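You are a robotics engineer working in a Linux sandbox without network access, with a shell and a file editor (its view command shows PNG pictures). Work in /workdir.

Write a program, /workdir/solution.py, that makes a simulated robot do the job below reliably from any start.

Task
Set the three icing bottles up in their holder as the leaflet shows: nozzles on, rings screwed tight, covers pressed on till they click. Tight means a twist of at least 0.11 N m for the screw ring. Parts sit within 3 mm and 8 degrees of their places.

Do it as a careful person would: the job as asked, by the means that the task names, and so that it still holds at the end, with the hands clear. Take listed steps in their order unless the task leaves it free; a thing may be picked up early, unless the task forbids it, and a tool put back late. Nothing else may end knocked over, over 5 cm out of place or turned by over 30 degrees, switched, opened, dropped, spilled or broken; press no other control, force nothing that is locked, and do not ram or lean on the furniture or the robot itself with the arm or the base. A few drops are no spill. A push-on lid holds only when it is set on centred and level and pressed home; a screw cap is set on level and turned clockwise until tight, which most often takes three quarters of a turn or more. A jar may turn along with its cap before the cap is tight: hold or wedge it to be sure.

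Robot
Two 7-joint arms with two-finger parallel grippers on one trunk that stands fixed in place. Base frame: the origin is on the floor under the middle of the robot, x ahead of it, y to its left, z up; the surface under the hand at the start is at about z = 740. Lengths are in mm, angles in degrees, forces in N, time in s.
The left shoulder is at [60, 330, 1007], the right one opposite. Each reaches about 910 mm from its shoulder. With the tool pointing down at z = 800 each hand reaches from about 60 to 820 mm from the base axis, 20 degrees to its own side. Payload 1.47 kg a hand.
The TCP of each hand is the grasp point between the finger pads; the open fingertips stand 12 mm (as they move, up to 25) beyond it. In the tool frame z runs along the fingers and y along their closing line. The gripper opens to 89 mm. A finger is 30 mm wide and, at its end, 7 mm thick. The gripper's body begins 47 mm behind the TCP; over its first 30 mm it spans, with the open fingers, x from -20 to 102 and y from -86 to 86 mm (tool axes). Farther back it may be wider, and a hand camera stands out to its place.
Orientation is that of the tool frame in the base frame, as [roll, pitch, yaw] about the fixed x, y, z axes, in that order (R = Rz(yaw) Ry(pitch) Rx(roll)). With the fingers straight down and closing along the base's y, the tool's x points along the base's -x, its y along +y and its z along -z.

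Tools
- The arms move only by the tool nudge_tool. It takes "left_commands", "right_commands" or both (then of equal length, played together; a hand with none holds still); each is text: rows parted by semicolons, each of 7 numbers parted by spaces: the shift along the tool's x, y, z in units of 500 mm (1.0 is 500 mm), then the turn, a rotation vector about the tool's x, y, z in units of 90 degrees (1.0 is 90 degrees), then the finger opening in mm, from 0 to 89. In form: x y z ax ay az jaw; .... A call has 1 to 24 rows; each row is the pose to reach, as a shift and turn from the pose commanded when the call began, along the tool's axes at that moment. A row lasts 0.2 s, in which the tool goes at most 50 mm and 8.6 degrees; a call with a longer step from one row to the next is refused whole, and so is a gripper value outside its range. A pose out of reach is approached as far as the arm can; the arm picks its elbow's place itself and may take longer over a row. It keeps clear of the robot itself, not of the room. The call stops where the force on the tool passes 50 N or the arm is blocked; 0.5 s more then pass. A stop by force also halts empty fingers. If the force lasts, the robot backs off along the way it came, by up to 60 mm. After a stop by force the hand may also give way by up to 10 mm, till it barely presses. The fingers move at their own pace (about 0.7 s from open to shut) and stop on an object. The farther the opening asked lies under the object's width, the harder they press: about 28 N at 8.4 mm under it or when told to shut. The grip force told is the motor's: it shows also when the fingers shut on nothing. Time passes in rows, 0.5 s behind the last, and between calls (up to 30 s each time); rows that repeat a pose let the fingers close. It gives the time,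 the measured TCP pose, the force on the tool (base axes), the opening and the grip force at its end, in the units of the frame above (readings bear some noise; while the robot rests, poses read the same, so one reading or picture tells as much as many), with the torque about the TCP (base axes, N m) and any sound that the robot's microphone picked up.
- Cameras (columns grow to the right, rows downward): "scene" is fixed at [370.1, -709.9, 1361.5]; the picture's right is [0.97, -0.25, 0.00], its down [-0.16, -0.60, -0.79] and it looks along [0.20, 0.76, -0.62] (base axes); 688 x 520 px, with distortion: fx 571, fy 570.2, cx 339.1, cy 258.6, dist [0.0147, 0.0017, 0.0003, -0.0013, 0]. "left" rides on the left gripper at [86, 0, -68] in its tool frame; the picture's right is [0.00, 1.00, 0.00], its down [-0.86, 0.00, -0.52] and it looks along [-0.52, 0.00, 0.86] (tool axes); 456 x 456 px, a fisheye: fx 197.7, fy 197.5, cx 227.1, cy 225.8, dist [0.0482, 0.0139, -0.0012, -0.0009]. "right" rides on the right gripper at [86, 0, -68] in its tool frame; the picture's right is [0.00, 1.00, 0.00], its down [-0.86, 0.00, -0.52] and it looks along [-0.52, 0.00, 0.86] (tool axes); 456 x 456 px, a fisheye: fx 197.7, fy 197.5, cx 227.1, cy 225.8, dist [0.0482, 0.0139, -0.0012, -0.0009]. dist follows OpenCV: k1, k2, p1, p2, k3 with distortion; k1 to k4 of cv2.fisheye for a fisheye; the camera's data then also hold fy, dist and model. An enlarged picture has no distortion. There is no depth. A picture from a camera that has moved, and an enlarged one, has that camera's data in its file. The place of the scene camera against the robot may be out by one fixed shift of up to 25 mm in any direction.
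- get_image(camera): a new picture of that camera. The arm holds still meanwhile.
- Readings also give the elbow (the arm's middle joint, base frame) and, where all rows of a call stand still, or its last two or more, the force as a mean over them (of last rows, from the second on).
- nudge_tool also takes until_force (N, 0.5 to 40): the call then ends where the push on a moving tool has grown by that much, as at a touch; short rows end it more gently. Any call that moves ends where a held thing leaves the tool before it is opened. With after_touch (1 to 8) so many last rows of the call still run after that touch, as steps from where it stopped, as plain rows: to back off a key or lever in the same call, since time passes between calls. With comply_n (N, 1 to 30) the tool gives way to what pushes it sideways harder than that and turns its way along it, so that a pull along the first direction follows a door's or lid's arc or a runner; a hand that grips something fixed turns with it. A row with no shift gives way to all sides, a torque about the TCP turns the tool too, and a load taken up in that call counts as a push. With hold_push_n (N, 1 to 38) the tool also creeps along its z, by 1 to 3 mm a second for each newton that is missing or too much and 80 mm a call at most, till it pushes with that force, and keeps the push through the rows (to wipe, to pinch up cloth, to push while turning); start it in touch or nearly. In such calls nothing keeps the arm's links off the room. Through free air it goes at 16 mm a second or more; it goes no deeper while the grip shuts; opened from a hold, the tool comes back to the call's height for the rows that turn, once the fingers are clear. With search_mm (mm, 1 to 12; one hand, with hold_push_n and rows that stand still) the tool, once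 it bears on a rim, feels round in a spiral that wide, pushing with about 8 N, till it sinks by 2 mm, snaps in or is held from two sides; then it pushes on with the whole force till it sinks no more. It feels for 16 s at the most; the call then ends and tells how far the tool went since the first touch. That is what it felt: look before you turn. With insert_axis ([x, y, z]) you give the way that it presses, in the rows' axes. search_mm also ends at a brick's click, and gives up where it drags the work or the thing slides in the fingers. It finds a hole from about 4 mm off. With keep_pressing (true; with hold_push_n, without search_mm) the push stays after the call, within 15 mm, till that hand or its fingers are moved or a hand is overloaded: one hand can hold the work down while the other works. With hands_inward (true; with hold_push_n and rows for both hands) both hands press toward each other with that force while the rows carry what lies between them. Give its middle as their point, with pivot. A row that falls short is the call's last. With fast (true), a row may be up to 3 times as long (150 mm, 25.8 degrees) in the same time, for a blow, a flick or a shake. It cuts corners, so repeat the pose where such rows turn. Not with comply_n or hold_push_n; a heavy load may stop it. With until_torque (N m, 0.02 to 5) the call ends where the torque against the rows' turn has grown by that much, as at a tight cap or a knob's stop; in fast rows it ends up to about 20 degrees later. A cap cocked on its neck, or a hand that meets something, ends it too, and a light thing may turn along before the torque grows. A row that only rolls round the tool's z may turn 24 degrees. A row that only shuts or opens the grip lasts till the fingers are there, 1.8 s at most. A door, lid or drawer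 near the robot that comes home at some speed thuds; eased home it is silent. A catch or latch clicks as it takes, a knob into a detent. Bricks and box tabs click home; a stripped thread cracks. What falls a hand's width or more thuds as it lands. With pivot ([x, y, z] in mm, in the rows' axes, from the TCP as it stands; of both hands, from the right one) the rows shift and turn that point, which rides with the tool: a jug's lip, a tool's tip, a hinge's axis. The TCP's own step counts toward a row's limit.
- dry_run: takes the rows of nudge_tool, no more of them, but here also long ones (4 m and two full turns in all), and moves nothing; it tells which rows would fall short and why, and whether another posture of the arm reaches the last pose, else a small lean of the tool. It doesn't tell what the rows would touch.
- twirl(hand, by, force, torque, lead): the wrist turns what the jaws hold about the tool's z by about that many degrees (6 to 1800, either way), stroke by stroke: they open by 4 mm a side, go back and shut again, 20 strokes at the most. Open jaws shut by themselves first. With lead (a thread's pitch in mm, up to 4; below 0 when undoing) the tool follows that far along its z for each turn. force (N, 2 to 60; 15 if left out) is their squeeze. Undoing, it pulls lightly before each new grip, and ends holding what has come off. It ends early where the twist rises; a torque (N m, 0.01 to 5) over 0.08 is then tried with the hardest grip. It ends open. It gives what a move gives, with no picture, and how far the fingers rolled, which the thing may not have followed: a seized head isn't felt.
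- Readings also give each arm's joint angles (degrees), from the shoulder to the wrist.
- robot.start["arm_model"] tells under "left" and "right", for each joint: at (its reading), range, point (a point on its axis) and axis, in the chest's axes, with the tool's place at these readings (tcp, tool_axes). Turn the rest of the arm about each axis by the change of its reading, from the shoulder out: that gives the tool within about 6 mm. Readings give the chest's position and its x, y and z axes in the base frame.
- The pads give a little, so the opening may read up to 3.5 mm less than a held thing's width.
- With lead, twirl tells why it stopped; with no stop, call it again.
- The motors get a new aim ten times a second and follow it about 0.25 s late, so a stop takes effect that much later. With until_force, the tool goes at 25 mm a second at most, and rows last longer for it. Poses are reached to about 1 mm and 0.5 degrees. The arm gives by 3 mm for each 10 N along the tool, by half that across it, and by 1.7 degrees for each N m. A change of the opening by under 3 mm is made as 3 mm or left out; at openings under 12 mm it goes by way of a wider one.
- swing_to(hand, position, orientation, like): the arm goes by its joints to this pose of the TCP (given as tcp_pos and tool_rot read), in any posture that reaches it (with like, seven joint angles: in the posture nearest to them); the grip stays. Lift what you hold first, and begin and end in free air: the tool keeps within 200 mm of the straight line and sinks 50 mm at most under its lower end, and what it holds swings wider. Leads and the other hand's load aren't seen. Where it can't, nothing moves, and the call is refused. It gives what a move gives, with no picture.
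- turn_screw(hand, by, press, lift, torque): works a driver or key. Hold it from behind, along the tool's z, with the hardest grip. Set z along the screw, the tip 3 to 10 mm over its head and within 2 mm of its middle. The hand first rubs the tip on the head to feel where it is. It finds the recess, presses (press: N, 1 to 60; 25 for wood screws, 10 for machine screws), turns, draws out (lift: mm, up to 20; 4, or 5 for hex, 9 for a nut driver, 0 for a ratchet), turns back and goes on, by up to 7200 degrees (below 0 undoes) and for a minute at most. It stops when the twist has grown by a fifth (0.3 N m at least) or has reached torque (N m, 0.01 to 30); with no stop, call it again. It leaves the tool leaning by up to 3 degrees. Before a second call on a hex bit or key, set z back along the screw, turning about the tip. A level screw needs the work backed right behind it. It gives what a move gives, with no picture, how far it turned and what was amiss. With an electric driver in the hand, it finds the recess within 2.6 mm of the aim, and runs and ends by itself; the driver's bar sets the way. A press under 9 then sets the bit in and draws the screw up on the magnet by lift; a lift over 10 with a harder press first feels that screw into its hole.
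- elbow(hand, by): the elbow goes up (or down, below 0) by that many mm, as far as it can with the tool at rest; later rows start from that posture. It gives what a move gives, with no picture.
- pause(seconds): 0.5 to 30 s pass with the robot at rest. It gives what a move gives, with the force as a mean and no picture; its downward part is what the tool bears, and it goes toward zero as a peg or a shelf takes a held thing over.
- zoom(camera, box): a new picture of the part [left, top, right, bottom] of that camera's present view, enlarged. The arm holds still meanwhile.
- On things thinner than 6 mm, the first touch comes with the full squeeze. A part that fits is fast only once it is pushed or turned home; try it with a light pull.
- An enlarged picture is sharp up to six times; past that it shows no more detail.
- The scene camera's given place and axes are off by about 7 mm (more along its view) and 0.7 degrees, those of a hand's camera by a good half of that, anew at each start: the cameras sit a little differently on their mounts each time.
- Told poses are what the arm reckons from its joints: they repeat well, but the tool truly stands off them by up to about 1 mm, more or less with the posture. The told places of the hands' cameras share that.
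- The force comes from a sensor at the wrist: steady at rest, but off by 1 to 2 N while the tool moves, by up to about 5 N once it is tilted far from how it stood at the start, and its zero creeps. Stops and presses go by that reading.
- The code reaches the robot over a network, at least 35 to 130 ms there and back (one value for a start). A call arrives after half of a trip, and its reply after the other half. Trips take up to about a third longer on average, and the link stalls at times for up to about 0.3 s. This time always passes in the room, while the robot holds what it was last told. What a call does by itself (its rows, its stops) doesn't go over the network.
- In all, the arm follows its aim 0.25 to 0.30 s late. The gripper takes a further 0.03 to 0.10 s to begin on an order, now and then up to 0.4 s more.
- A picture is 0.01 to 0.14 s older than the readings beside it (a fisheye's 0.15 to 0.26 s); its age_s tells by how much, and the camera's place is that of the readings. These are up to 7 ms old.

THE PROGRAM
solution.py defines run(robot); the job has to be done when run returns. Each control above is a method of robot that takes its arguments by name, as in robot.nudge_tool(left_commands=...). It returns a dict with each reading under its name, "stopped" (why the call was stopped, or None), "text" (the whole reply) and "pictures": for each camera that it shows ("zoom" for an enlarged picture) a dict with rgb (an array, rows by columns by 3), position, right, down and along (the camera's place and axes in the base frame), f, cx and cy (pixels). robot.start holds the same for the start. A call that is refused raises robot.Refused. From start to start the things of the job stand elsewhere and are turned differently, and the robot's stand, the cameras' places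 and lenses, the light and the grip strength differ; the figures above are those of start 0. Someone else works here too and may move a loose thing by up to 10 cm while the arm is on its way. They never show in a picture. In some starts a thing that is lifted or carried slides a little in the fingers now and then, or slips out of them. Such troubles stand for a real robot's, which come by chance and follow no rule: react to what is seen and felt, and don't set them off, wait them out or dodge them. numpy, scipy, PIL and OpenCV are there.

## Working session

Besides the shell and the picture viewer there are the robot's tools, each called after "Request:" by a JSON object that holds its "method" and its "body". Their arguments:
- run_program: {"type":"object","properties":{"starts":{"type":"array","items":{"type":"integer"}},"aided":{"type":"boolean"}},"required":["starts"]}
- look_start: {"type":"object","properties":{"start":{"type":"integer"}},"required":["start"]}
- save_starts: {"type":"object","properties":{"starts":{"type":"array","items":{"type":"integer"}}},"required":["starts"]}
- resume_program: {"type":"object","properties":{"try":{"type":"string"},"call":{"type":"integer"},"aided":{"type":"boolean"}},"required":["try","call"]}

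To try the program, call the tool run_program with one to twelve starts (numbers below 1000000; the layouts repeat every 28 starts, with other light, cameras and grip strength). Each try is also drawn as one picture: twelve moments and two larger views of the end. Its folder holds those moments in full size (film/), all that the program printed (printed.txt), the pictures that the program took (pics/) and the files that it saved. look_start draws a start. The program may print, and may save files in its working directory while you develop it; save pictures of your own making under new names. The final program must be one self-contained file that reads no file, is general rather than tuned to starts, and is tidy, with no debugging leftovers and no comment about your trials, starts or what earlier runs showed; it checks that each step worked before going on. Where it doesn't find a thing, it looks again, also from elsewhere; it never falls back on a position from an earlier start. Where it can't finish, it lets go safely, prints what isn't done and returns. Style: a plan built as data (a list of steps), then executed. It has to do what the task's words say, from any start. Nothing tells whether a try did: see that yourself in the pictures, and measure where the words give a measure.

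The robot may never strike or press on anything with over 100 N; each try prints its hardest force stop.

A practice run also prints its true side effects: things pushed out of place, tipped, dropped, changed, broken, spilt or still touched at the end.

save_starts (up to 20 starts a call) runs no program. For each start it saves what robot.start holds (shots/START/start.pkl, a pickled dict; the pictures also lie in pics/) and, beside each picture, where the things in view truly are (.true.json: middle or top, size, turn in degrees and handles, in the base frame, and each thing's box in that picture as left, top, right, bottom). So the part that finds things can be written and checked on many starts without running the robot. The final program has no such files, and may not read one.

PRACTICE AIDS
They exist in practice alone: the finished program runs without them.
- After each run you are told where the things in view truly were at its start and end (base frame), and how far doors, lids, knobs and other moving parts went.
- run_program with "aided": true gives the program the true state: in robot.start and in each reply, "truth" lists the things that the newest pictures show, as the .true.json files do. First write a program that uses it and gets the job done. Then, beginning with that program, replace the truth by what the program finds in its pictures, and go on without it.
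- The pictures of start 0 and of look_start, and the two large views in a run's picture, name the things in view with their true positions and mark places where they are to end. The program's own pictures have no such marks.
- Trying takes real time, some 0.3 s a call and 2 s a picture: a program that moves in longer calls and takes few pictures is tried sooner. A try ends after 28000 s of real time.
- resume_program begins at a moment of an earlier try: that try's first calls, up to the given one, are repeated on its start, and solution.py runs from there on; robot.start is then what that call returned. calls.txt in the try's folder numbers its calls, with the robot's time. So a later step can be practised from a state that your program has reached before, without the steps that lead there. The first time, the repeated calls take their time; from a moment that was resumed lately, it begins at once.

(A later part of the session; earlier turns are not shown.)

Request:
{"method": "run_program", "body": {"starts": [73,74,75,76,77,78,79,80,81,83,84,85], "aided": true}}

```text
start 73: the program ran to its end; ended at 672 s after 473 calls; force stops 0; side effects: none; picture: runs/024_start73/film.png
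truly, at the start (base frame, mm): bottle holder middle [649.0, 90.0, 755.0], turned -93.0 degrees; icing bottle middle [627.0, 357.0, 791.0], turned 81.0 degrees; round nozzle middle [645.0, 288.0, 758.0], turned 118.0 degrees; icing bottle middle [746.0, 339.0, 791.0], turned 46.0 degrees; star nozzle middle [446.0, 247.0, 759.0], turned -121.0 degrees; icing bottle middle [758.0, 223.0, 791.0], turned 13.0 degrees; grass nozzle middle [561.0, 123.0, 756.0], turned 150.0 degrees; screw ring middle [770.0, -26.0, 753.0], turned 12.0 degrees; nozzle cover middle [646.0, -136.0, 756.0], turned -96.0 degrees; screw ring middle [744.0, 57.0, 753.0], turned 74.0 degrees; nozzle cover middle [513.0, -26.0, 756.0], turned -53.0 degrees; screw ring middle [547.0, 66.0, 753.0], turned -163.0 degrees; nozzle cover middle [729.0, -136.0, 756.0], turned 18.0 degrees; stitch wheel middle [568.0, -228.0, 763.0], turned -90.0 degrees; edge wheel middle [568.0, -312.0, 763.0], turned -90.0 degrees; wavy wheel middle [658.0, -228.0, 763.0], turned -90.0 degrees
truly, at the end (base frame, mm): bottle holder middle [651.0, 90.0, 755.0], turned -93.0 degrees; icing bottle middle [656.0, 175.0, 797.0], turned -22.0 degrees; round nozzle middle [656.0, 174.0, 856.0], turned -88.0 degrees; icing bottle middle [651.0, 90.0, 797.0], turned -161.0 degrees; star nozzle middle [651.0, 90.0, 857.0], turned 47.0 degrees; icing bottle middle [647.0, 4.0, 797.0], turned 130.0 degrees; grass nozzle middle [647.0, 4.0, 854.0], turned -78.0 degrees; screw ring middle [656.0, 175.0, 836.0], turned -121.0 degrees; nozzle cover middle [656.0, 175.0, 864.0], turned -174.0 degrees; screw ring middle [651.0, 90.0, 836.0], turned -88.0 degrees; nozzle cover middle [651.0, 90.0, 864.0], turned 168.0 degrees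; screw ring middle [647.0, 4.0, 836.0], turned 15.0 degrees; nozzle cover middle [647.0, 4.0, 864.0], turned 167.0 degrees; folded blue t-shirt middle [588.0, 570.0, 771.0], turned -89.0 degrees; centre rod middle [596.0, -709.0, 838.0], turned 90.0 degrees; folded blue t-shirt middle [598.0, 574.0, 750.0], turned -91.0 degrees
All done.

start 74: the program ran to its end; ended at 730 s after 479 calls; force stops 0; side effects: none; picture: runs/024_start74/film.png
truly, at the start (base frame, mm): bottle holder middle [567.0, 52.0, 755.0], turned 93.0 degrees; icing bottle middle [670.0, -131.0, 791.0], turned -115.0 degrees; round nozzle middle [412.0, -184.0, 758.0], turned 180.0 degrees; icing bottle middle [720.0, 46.0, 791.0], turned -169.0 degrees; star nozzle middle [541.0, 239.0, 759.0], turned -167.0 degrees; icing bottle middle [458.0, 186.0, 791.0], turned 30.0 degrees; grass nozzle middle [677.0, 169.0, 756.0], turned 51.0 degrees; screw ring middle [458.0, 35.0, 753.0], turned 10.0 degrees; nozzle cover middle [575.0, -180.0, 756.0], turned 115.0 degrees; screw ring middle [716.0, -60.0, 753.0], turned 63.0 degrees; nozzle cover middle [501.0, -285.0, 756.0], turned -175.0 degrees; screw ring middle [376.0, -89.0, 753.0], turned 85.0 degrees; nozzle cover middle [476.0, -202.0, 756.0], turned -160.0 degrees; stitch wheel middle [518.0, -378.0, 763.0], turned -90.0 degrees; wavy wheel middle [608.0, -378.0, 763.0], turned -90.0 degrees; edge wheel middle [518.0, -462.0, 763.0], turned -90.0 degrees
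truly, at the end (base frame, mm): bottle holder middle [567.0, 53.0, 755.0], turned 94.0 degrees; icing bottle middle [572.0, -32.0, 797.0], turned 31.0 degrees; round nozzle middle [571.0, -32.0, 856.0], turned 57.0 degrees; icing bottle middle [567.0, 53.0, 797.0], turned -19.0 degrees; star nozzle middle [567.0, 52.0, 857.0], turned 88.0 degrees; icing bottle middle [561.0, 138.0, 797.0], turned 146.0 degrees; grass nozzle middle [561.0, 138.0, 854.0], turned -115.0 degrees; screw ring middle [572.0, -32.0, 836.0], turned -174.0 degrees; nozzle cover middle [572.0, -32.0, 864.0], turned -69.0 degrees; screw ring middle [567.0, 53.0, 836.0], turned -43.0 degrees; nozzle cover middle [567.0, 53.0, 864.0], turned 172.0 degrees; screw ring middle [561.0, 138.0, 836.0], turned -130.0 degrees; nozzle cover middle [561.0, 138.0, 864.0], turned 163.0 degrees; edge wheel middle [518.0, -462.0, 763.0], turned -90.0 degrees; folded blue t-shirt middle [538.0, 421.0, 771.0], turned -89.0 degrees; stitch wheel middle [518.0, -378.0, 763.0], turned -90.0 degrees
mount green grass: the grass nozzle is not where it was
All done.

start 75: the program ran to its end; ended at 763 s after 506 calls; force stops 0; side effects: none; picture: runs/024_start75/film.png
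truly, at the start (base frame, mm): bottle holder middle [413.0, 113.0, 755.0], turned 93.0 degrees; icing bottle middle [754.0, 378.0, 791.0], turned -153.0 degrees; round nozzle middle [668.0, 168.0, 758.0], turned 25.0 degrees; icing bottle middle [643.0, 100.0, 791.0], turned 107.0 degrees; star nozzle middle [742.0, 150.0, 759.0], turned -97.0 degrees; icing bottle middle [626.0, 286.0, 791.0], turned -94.0 degrees; grass nozzle middle [445.0, 321.0, 756.0], turned 153.0 degrees; screw ring middle [589.0, -125.0, 753.0], turned 19.0 degrees; nozzle cover middle [751.0, 5.0, 756.0], turned 92.0 degrees; screw ring middle [723.0, 72.0, 753.0], turned 139.0 degrees; nozzle cover middle [588.0, 181.0, 756.0], turned 165.0 degrees; screw ring middle [666.0, -136.0, 753.0], turned -150.0 degrees; nozzle cover middle [460.0, -131.0, 756.0], turned -140.0 degrees; stitch wheel middle [568.0, -228.0, 763.0], turned -90.0 degrees; edge wheel middle [568.0, -312.0, 763.0], turned -90.0 degrees; wavy wheel middle [658.0, -228.0, 763.0], turned -90.0 degrees
truly, at the end (base frame, mm): bottle holder middle [406.0, 118.0, 755.0], turned 93.0 degrees; icing bottle middle [411.0, 32.0, 797.0], turned -33.0 degrees; round nozzle middle [411.0, 32.0, 856.0], turned 144.0 degrees; icing bottle middle [406.0, 118.0, 797.0], turned -91.0 degrees; star nozzle middle [407.0, 118.0, 857.0], turned 5.0 degrees; icing bottle middle [401.0, 203.0, 797.0], turned 69.0 degrees; grass nozzle middle [402.0, 203.0, 854.0], turned -101.0 degrees; screw ring middle [411.0, 32.0, 836.0], turned -100.0 degrees; nozzle cover middle [411.0, 32.0, 864.0], turned -111.0 degrees; screw ring middle [406.0, 118.0, 836.0], turned -88.0 degrees; nozzle cover middle [406.0, 118.0, 864.0], turned 32.0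 degrees; screw ring middle [401.0, 203.0, 836.0], turned 60.0 degrees; nozzle cover middle [401.0, 203.0, 864.0], turned 39.0 degrees; short dowel straw middle [550.0, -709.0, 789.0], turned 90.0 degrees; folded blue t-shirt middle [588.0, 570.0, 771.0], turned -89.0 degrees; centre rod middle [596.0, -709.0, 838.0], turned 90.0 degrees
mount green cover: the green cover can't be put down from this grip
All done.

start 76: the program ran to its end; ended at 716 s after 485 calls; force stops 0; side effects: none; picture: runs/024_start76/film.png
truly, at the start (base frame, mm): bottle holder middle [614.0, -48.0, 755.0], turned -86.0 degrees; icing bottle middle [631.0, 152.0, 791.0], turned -79.0 degrees; round nozzle middle [558.0, 204.0, 758.0], turned 143.0 degrees; icing bottle middle [440.0, 217.0, 791.0], turned -81.0 degrees; star nozzle middle [518.0, -38.0, 759.0], turned 110.0 degrees; icing bottle middle [737.0, 138.0, 791.0], turned 70.0 degrees; grass nozzle middle [408.0, 99.0, 756.0], turned 125.0 degrees; screw ring middle [475.0, -220.0, 753.0], turned 81.0 degrees; nozzle cover middle [458.0, -95.0, 756.0], turned -141.0 degrees; screw ring middle [735.0, 53.0, 753.0], turned 94.0 degrees; nozzle cover middle [321.0, -126.0, 756.0], turned 101.0 degrees; screw ring middle [410.0, -23.0, 753.0], turned -81.0 degrees; nozzle cover middle [477.0, 58.0, 756.0], turned 18.0 degrees; folded blue t-shirt middle [538.0, 420.0, 771.0], turned -89.0 degrees; stitch wheel middle [518.0, -378.0, 763.0], turned -90.0 degrees; folded blue t-shirt middle [548.0, 424.0, 750.0], turned -91.0 degrees
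truly, at the end (base frame, mm): bottle holder middle [610.0, -50.0, 755.0], turned -88.0 degrees; icing bottle middle [607.0, 35.0, 797.0], turned 81.0 degrees; round nozzle middle [608.0, 35.0, 856.0], turned -43.0 degrees; icing bottle middle [609.0, -50.0, 797.0], turned 79.0 degrees; star nozzle middle [609.0, -50.0, 857.0], turned 165.0 degrees; icing bottle middle [613.0, -136.0, 797.0], turned 163.0 degrees; grass nozzle middle [613.0, -136.0, 854.0], turned -39.0 degrees; screw ring middle [607.0, 35.0, 836.0], turned -149.0 degrees; nozzle cover middle [607.0, 35.0, 864.0], turned 154.0 degrees; screw ring middle [609.0, -50.0, 836.0], turned -150.0 degrees; nozzle cover middle [609.0, -50.0, 864.0], turned -156.0 degrees; screw ring middle [613.0, -136.0, 836.0], turned 26.0 degrees; nozzle cover middle [613.0, -136.0, 864.0], turned -161.0 degrees; edge wheel middle [518.0, -462.0, 763.0], turned -90.0 degrees; folded blue t-shirt middle [538.0, 420.0, 771.0], turned -89.0 degrees; stitch wheel middle [518.0, -378.0, 763.0], turned -90.0 degrees
All done.

start 77: the program ran to its end; ended at 704 s after 440 calls; force stops 0; side effects: none; picture: runs/024_start77/film.png
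truly, at the start (base frame, mm): bottle holder middle [403.0, 26.0, 755.0], turned 165.0 degrees; icing bottle middle [411.0, 185.0, 791.0], turned -33.0 degrees; round nozzle middle [498.0, 225.0, 758.0], turned 31.0 degrees; icing bottle middle [569.0, 248.0, 791.0], turned -151.0 degrees; star nozzle middle [661.0, 164.0, 759.0], turned 15.0 degrees; icing bottle middle [659.0, 23.0, 791.0], turned 97.0 degrees; grass nozzle middle [666.0, 330.0, 756.0], turned -88.0 degrees; screw ring middle [426.0, -165.0, 753.0], turned 7.0 degrees; nozzle cover middle [674.0, 102.0, 756.0], turned 79.0 degrees; screw ring middle [586.0, -53.0, 753.0], turned -161.0 degrees; nozzle cover middle [656.0, -113.0, 756.0], turned 157.0 degrees; screw ring middle [526.0, -185.0, 753.0], turned 16.0 degrees; nozzle cover middle [586.0, 71.0, 756.0], turned 118.0 degrees; folded blue t-shirt middle [538.0, 521.0, 771.0], turned -89.0 degrees; folded blue t-shirt middle [548.0, 525.0, 750.0], turned -91.0 degrees; stitch wheel middle [518.0, -278.0, 763.0], turned -90.0 degrees
truly, at the end (base frame, mm): bottle holder middle [401.0, 25.0, 755.0], turned 164.0 degrees; icing bottle middle [482.0, 2.0, 797.0], turned 112.0 degrees; round nozzle middle [482.0, 1.0, 856.0], turned 176.0 degrees; icing bottle middle [400.0, 25.0, 797.0], turned -50.0 degrees; star nozzle middle [400.0, 25.0, 857.0], turned -123.0 degrees; icing bottle middle [318.0, 49.0, 797.0], turned -81.0 degrees; grass nozzle middle [319.0, 49.0, 854.0], turned -177.0 degrees; screw ring middle [482.0, 2.0, 836.0], turned 91.0 degrees; nozzle cover middle [482.0, 2.0, 864.0], turned 89.0 degrees; screw ring middle [400.0, 25.0, 836.0], turned 17.0 degrees; nozzle cover middle [400.0, 25.0, 864.0], turned -110.0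 degrees; screw ring middle [318.0, 49.0, 836.0], turned 138.0 degrees; nozzle cover middle [318.0, 49.0, 864.0], turned -162.0 degrees; folded blue t-shirt middle [538.0, 521.0, 771.0], turned -89.0 degrees; folded blue t-shirt middle [548.0, 525.0, 750.0], turned -91.0 degrees; edge wheel middle [518.0, -362.0, 763.0], turned -90.0 degrees
truly, parts that move: light switch rocker turns from -7 (shut) to 7 (open) degrees: 7 at the start, 7 to 7 on the way, 7 at the end
All done.

start 78: the program ran to its end; ended at 780 s after 526 calls; force stops 0; side effects: none; picture: runs/024_start78/film.png
truly, at the start (base frame, mm): bottle holder middle [659.0, -17.0, 755.0], turned -92.0 degrees; icing bottle middle [525.0, 262.0, 791.0], turned -76.0 degrees; round nozzle middle [496.0, 99.0, 758.0], turned -139.0 degrees; icing bottle middle [749.0, 199.0, 791.0], turned 88.0 degrees; star nozzle middle [755.0, -41.0, 759.0], turned -5.0 degrees; icing bottle middle [572.0, 32.0, 791.0], turned 175.0 degrees; grass nozzle middle [450.0, 190.0, 756.0], turned 82.0 degrees; screw ring middle [365.0, -112.0, 753.0], turned -101.0 degrees; nozzle cover middle [747.0, -243.0, 756.0], turned -46.0 degrees; screw ring middle [774.0, 45.0, 753.0], turned -128.0 degrees; nozzle cover middle [578.0, -207.0, 756.0], turned 77.0 degrees; screw ring middle [436.0, 4.0, 753.0], turned -20.0 degrees; nozzle cover middle [510.0, -114.0, 756.0], turned -88.0 degrees; stitch wheel middle [568.0, -328.0, 763.0], turned -90.0 degrees; folded blue t-shirt middle [588.0, 471.0, 771.0], turned -89.0 degrees; wavy wheel middle [658.0, -328.0, 763.0], turned -90.0 degrees
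truly, at the end (base frame, mm): bottle holder middle [658.0, -17.0, 755.0], turned -93.0 degrees; icing bottle middle [661.0, 68.0, 797.0], turned 156.0 degrees; round nozzle middle [661.0, 68.0, 856.0], turned 20.0 degrees; icing bottle middle [657.0, -17.0, 797.0], turned -104.0 degrees; star nozzle middle [658.0, -17.0, 857.0], turned 164.0 degrees; icing bottle middle [654.0, -102.0, 797.0], turned 38.0 degrees; grass nozzle middle [654.0, -102.0, 854.0], turned -100.0 degrees; screw ring middle [661.0, 68.0, 836.0], turned 13.0 degrees; nozzle cover middle [661.0, 68.0, 864.0], turned 150.0 degrees; screw ring middle [657.0, -17.0, 836.0], turned 85.0 degrees; nozzle cover middle [657.0, -17.0, 864.0], turned 176.0 degrees; screw ring middle [654.0, -102.0, 836.0], turned 173.0 degrees; nozzle cover middle [654.0, -102.0, 864.0], turned -168.0 degrees; folded blue t-shirt middle [588.0, 471.0, 771.0], turned -89.0 degrees; edge wheel middle [568.0, -412.0, 763.0], turned -90.0 degrees; folded blue t-shirt middle [598.0, 475.0, 750.0], turned -91.0 degrees
mount red ring: the red ring is not where it was
All done.

start 79: the program ran to its end; ended at 803 s after 519 calls; force stops 0; side effects: none; picture: runs/024_start79/film.png
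truly, at the start (base frame, mm): bottle holder middle [598.0, 65.0, 755.0], turned -90.0 degrees; icing bottle middle [534.0, 274.0, 791.0], turned 149.0 degrees; round nozzle middle [636.0, 275.0, 758.0], turned 170.0 degrees; icing bottle middle [691.0, 141.0, 791.0], turned -74.0 degrees; star nozzle middle [482.0, 199.0, 759.0], turned 117.0 degrees; icing bottle middle [415.0, 57.0, 791.0], turned 123.0 degrees; grass nozzle middle [481.0, 2.0, 756.0], turned 154.0 degrees; screw ring middle [422.0, -155.0, 753.0], turned -156.0 degrees; nozzle cover middle [369.0, -46.0, 756.0], turned 84.0 degrees; screw ring middle [609.0, -147.0, 753.0], turned -153.0 degrees; nozzle cover middle [480.0, -83.0, 756.0], turned 84.0 degrees; screw ring middle [699.0, -68.0, 753.0], turned -80.0 degrees; nozzle cover middle [698.0, -2.0, 756.0], turned -6.0 degrees; stitch wheel middle [518.0, -278.0, 763.0], turned -90.0 degrees; wavy wheel middle [608.0, -278.0, 763.0], turned -90.0 degrees; edge wheel middle [518.0, -362.0, 763.0], turned -90.0 degrees
truly, at the end (base frame, mm): bottle holder middle [594.0, 64.0, 755.0], turned -91.0 degrees; icing bottle middle [597.0, 149.0, 797.0], turned -38.0 degrees; round nozzle middle [596.0, 149.0, 856.0], turned 45.0 degrees; icing bottle middle [594.0, 65.0, 797.0], turned 106.0 degrees; star nozzle middle [593.0, 65.0, 857.0], turned -143.0 degrees; icing bottle middle [592.0, -20.0, 797.0], turned -61.0 degrees; grass nozzle middle [592.0, -20.0, 854.0], turned -60.0 degrees; screw ring middle [597.0, 149.0, 836.0], turned -133.0 degrees; nozzle cover middle [597.0, 149.0, 864.0], turned 169.0 degrees; screw ring middle [594.0, 65.0, 836.0], turned 71.0 degrees; nozzle cover middle [594.0, 65.0, 864.0], turned -160.0 degrees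; screw ring middle [592.0, -20.0, 836.0], turned 66.0 degrees; nozzle cover middle [592.0, -20.0, 864.0], turned -158.0 degrees; folded blue t-shirt middle [538.0, 520.0, 771.0], turned -89.0 degrees; folded blue t-shirt middle [548.0, 524.0, 750.0], turned -91.0 degrees; short dowel straw middle [500.0, -759.0, 789.0], turned 90.0 degrees
mount blue star: the star nozzle is not where it was
All done.

start 80: the program ran to its end; ended at 872 s after 567 calls; force stops 0; side effects: none; picture: runs/024_start80/film.png
truly, at the start (base frame, mm): bottle holder middle [595.0, -22.0, 755.0], turned -88.0 degrees; icing bottle middle [698.0, 94.0, 791.0], turned 62.0 degrees; round nozzle middle [374.0, 190.0, 758.0], turned -78.0 degrees; icing bottle middle [545.0, 164.0, 791.0], turned -106.0 degrees; star nozzle middle [711.0, -23.0, 759.0], turned 128.0 degrees; icing bottle middle [494.0, -32.0, 791.0], turned -176.0 degrees; grass nozzle middle [460.0, 172.0, 756.0], turned 66.0 degrees; screw ring middle [371.0, -68.0, 753.0], turned 102.0 degrees; nozzle cover middle [740.0, -101.0, 756.0], turned 88.0 degrees; screw ring middle [671.0, -217.0, 753.0], turned -56.0 degrees; nozzle cover middle [688.0, -128.0, 756.0], turned 95.0 degrees; screw ring middle [571.0, -215.0, 753.0], turned -170.0 degrees; nozzle cover middle [302.0, -124.0, 756.0], turned 1.0 degrees; stitch wheel middle [518.0, -378.0, 763.0], turned -90.0 degrees; wavy wheel middle [608.0, -378.0, 763.0], turned -90.0 degrees; edge wheel middle [518.0, -462.0, 763.0], turned -90.0 degrees
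truly, at the end (base frame, mm): bottle holder middle [594.0, -24.0, 755.0], turned -89.0 degrees; icing bottle middle [592.0, 61.0, 797.0], turned -103.0 degrees; round nozzle middle [592.0, 61.0, 856.0], turned 176.0 degrees; icing bottle middle [594.0, -25.0, 797.0], turned -4.0 degrees; star nozzle middle [594.0, -25.0, 857.0], turned -67.0 degrees; icing bottle middle [596.0, -109.0, 797.0], turned 84.0 degrees; grass nozzle middle [595.0, -110.0, 854.0], turned -64.0 degrees; screw ring middle [592.0, 61.0, 836.0], turned 62.0 degrees; nozzle cover middle [592.0, 61.0, 864.0], turned -83.0 degrees; screw ring middle [594.0, -25.0, 836.0], turned 61.0 degrees; nozzle cover middle [594.0, -25.0, 864.0], turned 170.0 degrees; screw ring middle [596.0, -109.0, 836.0], turned -44.0 degrees; nozzle cover middle [596.0, -109.0, 864.0], turned -172.0 degrees; edge wheel middle [518.0, -462.0, 763.0], turned -90.0 degrees; folded blue t-shirt middle [538.0, 421.0, 771.0], turned -89.0 degrees; stitch wheel middle [518.0, -378.0, 763.0], turned -90.0 degrees
truly, parts that move: light switch rocker turns from -7 (shut) to 7 (open) degrees: 7 at the start, 7 to 7 on the way, 7 at the end
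mount red ring: the red ring is not in the fingers as it should be
mount red cover: the red cover is not in the fingers as it should be
All done.

start 81: the program ran to its end; ended at 715 s after 461 calls; force stops 0; side effects: none; picture: runs/024_start81/film.png
truly, at the start (base frame, mm): bottle holder middle [588.0, 9.0, 755.0], turned -86.0 degrees; icing bottle middle [601.0, 190.0, 791.0], turned 119.0 degrees; round nozzle middle [532.0, -190.0, 758.0], turned -176.0 degrees; icing bottle middle [521.0, 194.0, 791.0], turned 101.0 degrees; star nozzle middle [486.0, 52.0, 759.0], turned 113.0 degrees; icing bottle middle [752.0, 240.0, 791.0], turned -15.0 degrees; grass nozzle middle [385.0, 31.0, 756.0], turned -36.0 degrees; screw ring middle [637.0, -227.0, 753.0], turned 16.0 degrees; nozzle cover middle [396.0, -153.0, 756.0], turned -77.0 degrees; screw ring middle [681.0, 74.0, 753.0], turned -119.0 degrees; nozzle cover middle [679.0, 5.0, 756.0], turned -100.0 degrees; screw ring middle [327.0, -232.0, 753.0], turned 103.0 degrees; nozzle cover middle [483.0, -52.0, 756.0], turned -73.0 degrees; stitch wheel middle [518.0, -328.0, 763.0], turned -90.0 degrees; folded blue t-shirt middle [538.0, 471.0, 771.0], turned -89.0 degrees; wavy wheel middle [608.0, -328.0, 763.0], turned -90.0 degrees
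truly, at the end (base frame, mm): bottle holder middle [589.0, 11.0, 755.0], turned -86.0 degrees; icing bottle middle [584.0, 95.0, 797.0], turned 44.0 degrees; round nozzle middle [584.0, 95.0, 856.0], turned -160.0 degrees; icing bottle middle [588.0, 11.0, 797.0], turned -138.0 degrees; star nozzle middle [589.0, 11.0, 857.0], turned -78.0 degrees; icing bottle middle [594.0, -73.0, 797.0], turned 135.0 degrees; grass nozzle middle [594.0, -73.0, 854.0], turned -171.0 degrees; screw ring middle [584.0, 95.0, 836.0], turned -43.0 degrees; nozzle cover middle [584.0, 95.0, 864.0], turned 168.0 degrees; screw ring middle [588.0, 11.0, 836.0], turned 32.0 degrees; nozzle cover middle [588.0, 11.0, 864.0], turned 171.0 degrees; screw ring middle [594.0, -73.0, 836.0], turned -32.0 degrees; nozzle cover middle [594.0, -73.0, 864.0], turned -152.0 degrees; folded blue t-shirt middle [538.0, 471.0, 771.0], turned -89.0 degrees; edge wheel middle [518.0, -412.0, 763.0], turned -90.0 degrees; folded blue t-shirt middle [548.0, 475.0, 750.0], turned -91.0 degrees
All done.

start 83: the program ran to its end; ended at 709 s after 473 calls; force stops 0; side effects: none; picture: runs/024_start83/film.png
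truly, at the start (base frame, mm): bottle holder middle [531.0, 14.0, 755.0], turned 154.0 degrees; icing bottle middle [576.0, 171.0, 791.0], turned 112.0 degrees; round nozzle middle [700.0, 141.0, 758.0], turned 85.0 degrees; icing bottle middle [407.0, 186.0, 791.0], turned -138.0 degrees; star nozzle middle [645.0, 194.0, 759.0], turned 150.0 degrees; icing bottle middle [724.0, 243.0, 791.0], turned 116.0 degrees; grass nozzle middle [740.0, 74.0, 756.0], turned -135.0 degrees; screw ring middle [702.0, -89.0, 753.0], turned 104.0 degrees; nozzle cover middle [739.0, -185.0, 756.0], turned -19.0 degrees; screw ring middle [535.0, -168.0, 753.0], turned 147.0 degrees; nozzle cover middle [515.0, -242.0, 756.0], turned -116.0 degrees; screw ring middle [772.0, -104.0, 753.0], turned 20.0 degrees; nozzle cover middle [631.0, -200.0, 756.0], turned -6.0 degrees; stitch wheel middle [568.0, -328.0, 763.0], turned -90.0 degrees; edge wheel middle [568.0, -412.0, 763.0], turned -90.0 degrees; wavy wheel middle [658.0, -328.0, 763.0], turned -90.0 degrees
truly, at the end (base frame, mm): bottle holder middle [527.0, 15.0, 755.0], turned 154.0 degrees; icing bottle middle [604.0, -21.0, 797.0], turned -127.0 degrees; round nozzle middle [604.0, -21.0, 856.0], turned -94.0 degrees; icing bottle middle [527.0, 15.0, 797.0], turned 161.0 degrees; star nozzle middle [527.0, 15.0, 857.0], turned 72.0 degrees; icing bottle middle [449.0, 51.0, 797.0], turned -77.0 degrees; grass nozzle middle [449.0, 50.0, 854.0], turned 61.0 degrees; screw ring middle [604.0, -21.0, 836.0], turned -91.0 degrees; nozzle cover middle [604.0, -21.0, 864.0], turned -58.0 degrees; screw ring middle [527.0, 15.0, 836.0], turned 11.0 degrees; nozzle cover middle [527.0, 15.0, 864.0], turned -97.0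 degrees; screw ring middle [449.0, 51.0, 836.0], turned -128.0 degrees; nozzle cover middle [449.0, 51.0, 864.0], turned 168.0 degrees; folded blue t-shirt middle [588.0, 471.0, 771.0], turned -89.0 degrees; edge wheel middle [568.0, -412.0, 763.0], turned -90.0 degrees; folded blue t-shirt middle [598.0, 475.0, 750.0], turned -91.0 degrees
All done.

start 84: the program ran to its end; ended at 679 s after 453 calls; force stops 0; side effects: none; picture: runs/024_start84/film.png
truly, at the start (base frame, mm): bottle holder middle [583.0, -33.0, 755.0], turned -77.0 degrees; icing bottle middle [702.0, -19.0, 791.0], turned 134.0 degrees; round nozzle middle [406.0, -76.0, 758.0], turned -54.0 degrees; icing bottle middle [716.0, 154.0, 791.0], turned 59.0 degrees; star nozzle middle [470.0, 99.0, 759.0], turned -79.0 degrees; icing bottle middle [359.0, 27.0, 791.0], turned 150.0 degrees; grass nozzle middle [518.0, 227.0, 756.0], turned 128.0 degrees; screw ring middle [418.0, -331.0, 753.0], turned -176.0 degrees; nozzle cover middle [680.0, -254.0, 756.0], turned -167.0 degrees; screw ring middle [591.0, -226.0, 753.0], turned 128.0 degrees; nozzle cover middle [707.0, -172.0, 756.0], turned 127.0 degrees; screw ring middle [429.0, -216.0, 753.0], turned 11.0 degrees; nozzle cover middle [456.0, -135.0, 756.0], turned 103.0 degrees; folded blue t-shirt middle [538.0, 420.0, 771.0], turned -89.0 degrees; folded blue t-shirt middle [548.0, 424.0, 750.0], turned -91.0 degrees; stitch wheel middle [518.0, -378.0, 763.0], turned -90.0 degrees
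truly, at the end (base frame, mm): bottle holder middle [577.0, -35.0, 755.0], turned -79.0 degrees; icing bottle middle [561.0, 48.0, 797.0], turned -52.0 degrees; round nozzle middle [561.0, 47.0, 856.0], turned 102.0 degrees; icing bottle middle [577.0, -36.0, 797.0], turned -171.0 degrees; star nozzle middle [577.0, -36.0, 857.0], turned 142.0 degrees; icing bottle middle [594.0, -119.0, 797.0], turned -155.0 degrees; grass nozzle middle [594.0, -119.0, 854.0], turned -57.0 degrees; screw ring middle [561.0, 48.0, 836.0], turned -31.0 degrees; nozzle cover middle [561.0, 48.0, 864.0], turned 146.0 degrees; screw ring middle [577.0, -36.0, 836.0], turned 61.0 degrees; nozzle cover middle [577.0, -36.0, 864.0], turned -172.0 degrees; screw ring middle [594.0, -119.0, 836.0], turned -175.0 degrees; nozzle cover middle [594.0, -119.0, 864.0], turned -162.0 degrees; edge wheel middle [518.0, -462.0, 763.0], turned -90.0 degrees; folded blue t-shirt middle [538.0, 420.0, 771.0], turned -89.0 degrees; stitch wheel middle [518.0, -378.0, 763.0], turned -90.0 degrees
All done.

start 85: the program ran to its end; ended at 737 s after 487 calls; force stops 0; side effects: none; picture: runs/024_start85/film.png
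truly, at the start (base frame, mm): bottle holder middle [648.0, -85.0, 755.0], turned -90.0 degrees; icing bottle middle [353.0, 107.0, 791.0], turned 120.0 degrees; round nozzle middle [471.0, 150.0, 758.0], turned -74.0 degrees; icing bottle middle [566.0, 88.0, 791.0], turned 111.0 degrees; star nozzle middle [775.0, -10.0, 759.0], turned 76.0 degrees; icing bottle middle [764.0, 117.0, 791.0], turned 53.0 degrees; grass nozzle middle [661.0, -310.0, 756.0], turned 64.0 degrees; screw ring middle [521.0, -125.0, 753.0], turned -102.0 degrees; nozzle cover middle [466.0, -279.0, 756.0], turned 154.0 degrees; screw ring middle [496.0, -210.0, 753.0], turned 84.0 degrees; nozzle cover middle [479.0, 60.0, 756.0], turned -154.0 degrees; screw ring middle [768.0, -69.0, 753.0], turned -102.0 degrees; nozzle cover middle [558.0, -232.0, 756.0], turned 69.0 degrees; stitch wheel middle [568.0, -428.0, 763.0], turned -90.0 degrees; wavy wheel middle [658.0, -428.0, 763.0], turned -90.0 degrees; edge wheel middle [568.0, -512.0, 763.0], turned -90.0 degrees
truly, at the end (base frame, mm): bottle holder middle [648.0, -86.0, 755.0], turned -90.0 degrees; icing bottle middle [647.0, -1.0, 797.0], turned -108.0 degrees; round nozzle middle [646.0, -1.0, 856.0], turned 177.0 degrees; icing bottle middle [648.0, -85.0, 797.0], turned 42.0 degrees; star nozzle middle [648.0, -85.0, 857.0], turned -91.0 degrees; icing bottle middle [648.0, -171.0, 797.0], turned -126.0 degrees; grass nozzle middle [649.0, -172.0, 854.0], turned -131.0 degrees; screw ring middle [647.0, -1.0, 836.0], turned 75.0 degrees; nozzle cover middle [647.0, -1.0, 864.0], turned 142.0 degrees; screw ring middle [648.0, -85.0, 836.0], turned 27.0 degrees; nozzle cover middle [648.0, -85.0, 864.0], turned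 -140.0 degrees; screw ring middle [648.0, -171.0, 836.0], turned 110.0 degrees; nozzle cover middle [648.0, -171.0, 864.0], turned 172.0 degrees; edge wheel middle [568.0, -512.0, 763.0], turned -90.0 degrees; stitch wheel middle [568.0, -428.0, 763.0], turned -90.0 degrees; folded blue t-shirt middle [588.0, 371.0, 771.0], turned -89.0 degrees
All done.
```

```bash
cd /workdir && python3 dev/rep.py 024 | cut -c1-260
```

```text
##### 024_start73 END calls=473 sim=672 real=1235
 gaps -0.4 0.0 -0.6 -0.5 0.9 -0.3 -0.2 0.5 0.4 -0.1 -0.6 1.7 | costs 3 5 5 5 5 9 13 14 8 12 11 19 | Fside 7
 twist <0/310> .00 .03 .00 .00 .12 <0/310> .19 || <0/310> .01 .00 .00 .00 .08 <0/310> .24 || <0/320> .01 .01 .02 .02 .08 <0/320> .19
 weak ['#80 refind round nozzle 0.35']
   #426 mount(green cover) -> low_way(green cover) None
##### 024_start74 END calls=479 sim=730 real=1320
 gaps -0.2 -1.1 -0.3 -0.4 -0.7 -0.7 0.2 0.8 0.7 -0.7 -0.6 -0.8 | costs 3 6 3 5 7 5 5 6 8 5 10 14 10 | Fside 8
 twist <0/320> .02 .02 .02 .02 .08 <0/320> .18 || <0/310> .01 .01 .01 .02 .07 <0/320> .23 || <0/320> .02 .03 .01 .02 .07 <0/320> .21
 weak ['#46 refind star nozzle 0.35', '#81 refind round nozzle 0.37', '#99 refind star nozzle 0.37']
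   #118 TROUBLE mount(grass nozzle):  refind(grass nozzle) the grass nozzle is not where it was 0.06
   #308 screw(blue ring) STOP stopped in row 2 (left hand): the torque grew by the amount asked; the commanded pose is n 
##### 024_start75 END calls=506 sim=763 real=1400
 gaps 0.1 0.7 0.5 -0.6 0.2 -0.7 1.0 0.8 0.7 4.3 -0.4 -0.2 6.3 | costs 5 3 3 5 7 5 6 8 6 19 10 11 11 | Fside 7
 twist <0/320> .02 .01 .02 .01 .13 <0/320> .25 || <0/320> .02 .02 .01 .01 .12 <0/320> .24 || <0/320> .00 .02 .03 .01 .02 .06 <0/320> .21
 weak ['#46 refind round nozzle 0.27', '#46 refind star nozzle 0.32', '#80 refind round nozzle 0.33', '#82 refind round nozzle 0.36', '#97 refind star nozzle 0.36', '#455 refind green cover 0.36']
   #371 mount(red cover) #371 585.1 nudge l n=2 d=[-0.0, 0.0, 0.0] a=[0.0, 0.0, 0.0] j=0 {'hold_push_n': 8, 'search_mm': 4} p= [404.9, 20.0, 872.7] [-179.4, 58.6, -118.0] F= [
   #371 mount(red cover) STOP stopped in row 2 (left hand): it sank and bears again, or is held from two sides; the comm 
   #388 mount(blue cover) refit_held() sup=0.51 moved=[4.6, 1.2, 0.0] tool=[0.4, 0.0, -2.7] turn=[0.0, 5.5, -0.0] err=[-0.5, -0.7, -0.1] ttilt=6
   #407 mount(green cover) refit_held() sup=0.49 moved=[0.6, 0.5, 1.6] tool=[-1.5, -0.2, 3.9] turn=[-0.0, 13.3, 0.1] err=[-0.2, -0.1, -1.0] ttilt=13
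   #407 TROUBLE mount(green cover):  carry(39.0) the green cover can't be put down from this grip 
   #467 mount(green cover) #467 726.5 nudge l n=2 d=[0.0, 0.0, 0.0] a=[-0.0, 0.0, 0.0] j=0 {'hold_push_n': 8, 'search_mm': 4} p= [408.3, 206.6, 860.6] [-6.5, -84.5, 36.5] F= [1.
##### 024_start76 END calls=485 sim=716 real=1272
 gaps 0.1 0.8 -2.8 -0.6 1.4 0.6 0.4 1.0 0.6 -1.4 -0.4 0.2 | costs 3 5 7 5 7 5 6 9 5 10 10 12 | Fside 9
 twist <0/320> .01 .02 .02 .01 .11 <0/320> .24 || <0/310> .01 .00 .00 .01 .07 <0/310> .13 .14 .20 || <0/320> - .02 .02 .01 .07 <0/320> .10 .17
 weak ['#83 refind round nozzle 0.36']
   #204 screw(red ring) STOP stopped in row 2 (left hand): the torque grew by the amount asked; the commanded pose is n 
##### 024_start77 END calls=440 sim=704 real=1243
 gaps 0.1 0.4 -0.7 -0.3 1.3 0.4 3.0 0.8 0.8 -1.2 3.4 -0.4 | costs 3 3 5 5 5 6 5 6 6 15 13 10 | Fside 7
 twist <0/320> .03 .02 .01 .01 .12 <0/320> .25 || <0/320> .03 .02 .03 .02 .12 <0/320> .21 || <0/310> .03 .02 .01 .00 .09 <0/310> .23
 weak ['#46 refind round nozzle 0.28', '#82 refind round nozzle 0.29']
   #147 mount(red ring) #147 232.8 nudge r n=2 d=[0.0, 0.0, 0.0] a=[-0.0, 0.0, -0.0] j=0 {'hold_push_n': 8, 'search_mm': 4} p= [487.6, 3.4, 861.4] [-179.9, -0.9, -0.2] F= [-1
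   #340 screw(green ring) STOP stopped in row 2 (right hand): the torque grew by the amount asked; the commanded pose is  
   #380 mount(blue cover) #380 632.4 nudge r n=2 d=[0.0, 0.0, 0.0] a=[-0.0, 0.0, 0.0] j=0 {'hold_push_n': 8, 'search_mm': 4} p= [399.4, 14.7, 864.5] [170.0, 84.6, -114.7] F= [0
##### 024_start78 END calls=522 sim=780 real=1435
 gaps -0.1 -0.6 -0.7 -0.4 0.3 1.4 1.0 0.8 -0.2 -0.5 -0.4 -0.2 | costs 4 5 4 5 12 5 6 6 16 6 15 13 11 | Fside 8
 twist <0/310> - .02 .03 .02 .06 <0/310> .14 .19 || <0/310> .01 .02 .01 .02 .09 <0/310> .19 || <0/320> .00 .01 .02 .02 .09 <0/320> .19
 weak ['#64 refind round nozzle 0.3', '#82 refind round nozzle 0.32']
   #137 TROUBLE mount(red ring):  refind(red ring) the red ring is not where it was 0.3
   #427 mount(red cover) -> low_way(red cover) None
   #428 mount(red cover) REFUSED swing_to it found no way there; nothing moved {'hand': 'right', 'position': [652.8044190747544, 73.25597032437771, 1023.4375172767628], 'orien
   #428 mount(red cover) REFUSED swing_to it found no way there; nothing moved {'hand': 'right', 'position': [698.7022095373773, -83.67201483781113, 995.8187586383815], 'orien
   #428 mount(red cover) REFUSED swing_to it found no way there; nothing moved {'hand': 'right', 'position': [721.6511047686886, -162.13600741890556, 982.0093793191908], 'orie
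   #429 mount(red cover) REFUSED swing_to it found no way there; nothing moved {'hand': 'right', 'position': [698.7022095373773, -83.67201483781113, 995.8187586383815], 'orien
##### 024_start79 END calls=519 sim=803 real=1424
 gaps -0.1 0.1 0.7 0.3 -0.2 -0.2 0.6 0.5 1.2 0.4 -0.5 -1.0 -0.9 | costs 3 4 3 5 5 6 5 7 7 10 10 11 19* 10 | Fside 7
 twist <0/320> .01 .03 .02 .03 .09 <0/320> .16 || <0/310> .02 .02 .02 .03 .10 <0/310> .18 || <0/320> .02 .03 .00 .00 .09 <0/320> .18
 weak ['#29 refind round nozzle 0.36']
   #101 TROUBLE mount(star nozzle):  refind(star nozzle) the star nozzle is not where it was 0.03
##### 024_start80 END calls=567 sim=872 real=1576
 gaps 0.7 0.1 0.4 -1.1 1.1 1.0 0.1 1.0 0.4 1.1 4.5 1.3 | costs 5 4 3 6 8 5 5 7 6 7 21* 6 24 11 | Fside 8
 twist <0/310> .02 .02 .01 - .06 <0/310> .17 || <0/320> .00 .02 .01 .03 .07 <0/320> .14 .15 || <0/310> .02 .03 .01 - .10 <0/310> .14 .22
 weak ['#46 refind round nozzle 0.27', '#82 refind round nozzle 0.3']
   #143 mount(red ring) STOP stopped in row 10 (left hand): the held thing left the tool; the commanded pose is now the 
   #143 TROUBLE mount(red ring):  carry(52.0) the red ring is not in the fingers as it should be 
   #246 screw(red ring) STOP stopped in row 2 (left hand): the torque grew by the amount asked; the commanded pose is n 
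   #429 mount(red cover) STOP stopped in row 7 (right hand): the held thing left the tool; the commanded pose is now the 
   #429 TROUBLE mount(red cover):  carry(20) the red cover is not in the fingers as it should be 
   #502 mount(blue cover) #502 790.9 nudge r n=2 d=[0.0, 0.0, 0.0] a=[0.0, -0.0, 0.0] j=0 {'hold_push_n': 8, 'search_mm': 4} p= [584.5, -22.5, 860.6] [11.6, -84.5, 153.9] F= [-
   #521 mount(green cover) refit_held() sup=0.52 moved=[0.5, -0.3, -0.2] tool=[-0.3, 0.7, 6.1] turn=[-0.0, -15.9, 0.8] err=[2.3, 0.7, 1.2] ttilt=17
##### 024_start81 END calls=461 sim=715 real=1262
 gaps 0.2 0.5 -0.2 -0.5 0.1 0.9 0.3 1.5 0.5 -1.3 -0.7 0.2 | costs 4 3 5 6 6 5 7 10 7 10 26 12 | Fside 7
 twist <0/310> .03 .01 .02 - .05 .05 .09 <0/310> .21 || <0/320> .02 - .01 .01 .07 <0/320> .20 || <0/310> .02 .02 .02 .00 .06 <0/310> .15
 weak ['#81 refind round nozzle 0.36']
##### 024_start83 END calls=466 sim=709 real=1305
 gaps 0.1 -0.5 -0.0 -0.9 0.8 0.8 0.8 1.0 0.9 -1.1 3.8 -0.0 | costs 4 3 5 6 5 7 8 6 9 21 12 11 | Fside 7
 twist <0/320> .00 .00 .02 .03 .10 <0/320> .17 || <0/310> .01 .03 .01 .01 .05 .02 .12 <0/310> .23 || <0/310> .03 .01 .02 .02 .12 <0/310> .18
 weak ['#80 refind round nozzle 0.37']
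   #375 mount(red cover) -> low_way(red cover) None
   #376 mount(red cover) REFUSED swing_to it found no way there; nothing moved {'hand': 'right', 'position': [609.2773074793761, -30.479473702758412, 1021.7384825985916], 'ori
   #376 mount(red cover) REFUSED swing_to it found no way there; nothing moved {'hand': 'right', 'position': [672.7386537396881, -107.18973685137921, 994.9192412992959], 'orie
   #376 mount(red cover) REFUSED swing_to it found no way there; nothing moved {'hand': 'right', 'position': [704.469326869844, -145.5448684256896, 981.509620649648], 'orienta
   #377 mount(red cover) REFUSED swing_to it found no way there; nothing moved {'hand': 'right', 'position': [672.7386537396881, -107.18973685137921, 994.9192412992959], 'orie
   #378 mount(red cover) REFUSED swing_to it found no way there; nothing moved {'hand': 'right', 'position': [609.2773074793761, -30.479473702758412, 1021.7384825985916], 'ori
   #378 mount(red cover) REFUSED swing_to it found no way there; nothing moved {'hand': 'right', 'position': [661.4386537396881, -95.3397368513792, 998.6192412992958], 'orient
   #379 mount(red cover) REFUSED swing_to it found no way there; nothing moved {'hand': 'right', 'position': [609.2773074793761, -30.479473702758412, 1021.7384825985916], 'ori
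   #407 mount(blue cover) #407 637.9 nudge r n=2 d=[-0.0, 0.0, -0.0] a=[-0.0, -0.0, -0.0] j=0 {'hold_push_n': 8, 'search_mm': 4} p= [525.6, 5.1, 862.9] [-170.1, 85.6, -95.8] F=
##### 024_start84 END calls=453 sim=678 real=1209
 gaps 0.9 0.1 0.1 -0.7 0.1 -0.4 1.3 1.5 0.4 -1.3 -0.2 -0.5 | costs 5 5 3 5 5 8 6 6 5 10 13 10 | Fside 6
 twist <0/320> .01 .01 .02 .02 .14 <0/320> .16 || <0/320> .02 .00 .02 .04 .08 <0/320> .20 || <0/320> .01 .02 .01 .02 .13 <0/320> .18
 weak ['#64 refind round nozzle 0.36', '#82 refind round nozzle 0.35']
##### 024_start85 END calls=487 sim=737 real=1327
 gaps -0.6 -0.0 17.6 -0.2 2.2 -0.7 -0.1 0.6 0.6 -1.2 -0.3 -0.6 | costs 5 4 8 6 14 6 7 6 14 10 10 16 | Fside 6
 twist <0/320> .01 .03 .01 - .07 <0/320> .20 || <0/310> .01 .03 - - .06 <0/310> .16 || <0/310> .03 .02 .02 .04 .09 <0/310> .16
 weak ['#84 refind round nozzle 0.33']
   #76 mount(green bottle) #76 135.1 nudge l n=2 d=[-0.0, 0.0, 0.0] a=[0.0, 0.0, 0.0] j=0 {'hold_push_n': 8, 'search_mm': 4} p= [649.1, -169.6, 816.5] [179.7, -24.6, -45.0] F= [
   #115 mount(star nozzle) #115 203.5 nudge r n=2 d=[0.0, 0.0, 0.0] a=[0.0, -0.0, -0.0] j=0 {'hold_push_n': 8, 'search_mm': 4} p= [648.0, -87.2, 870.1] [-180.0, -25.4, 15.1] F= 
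```

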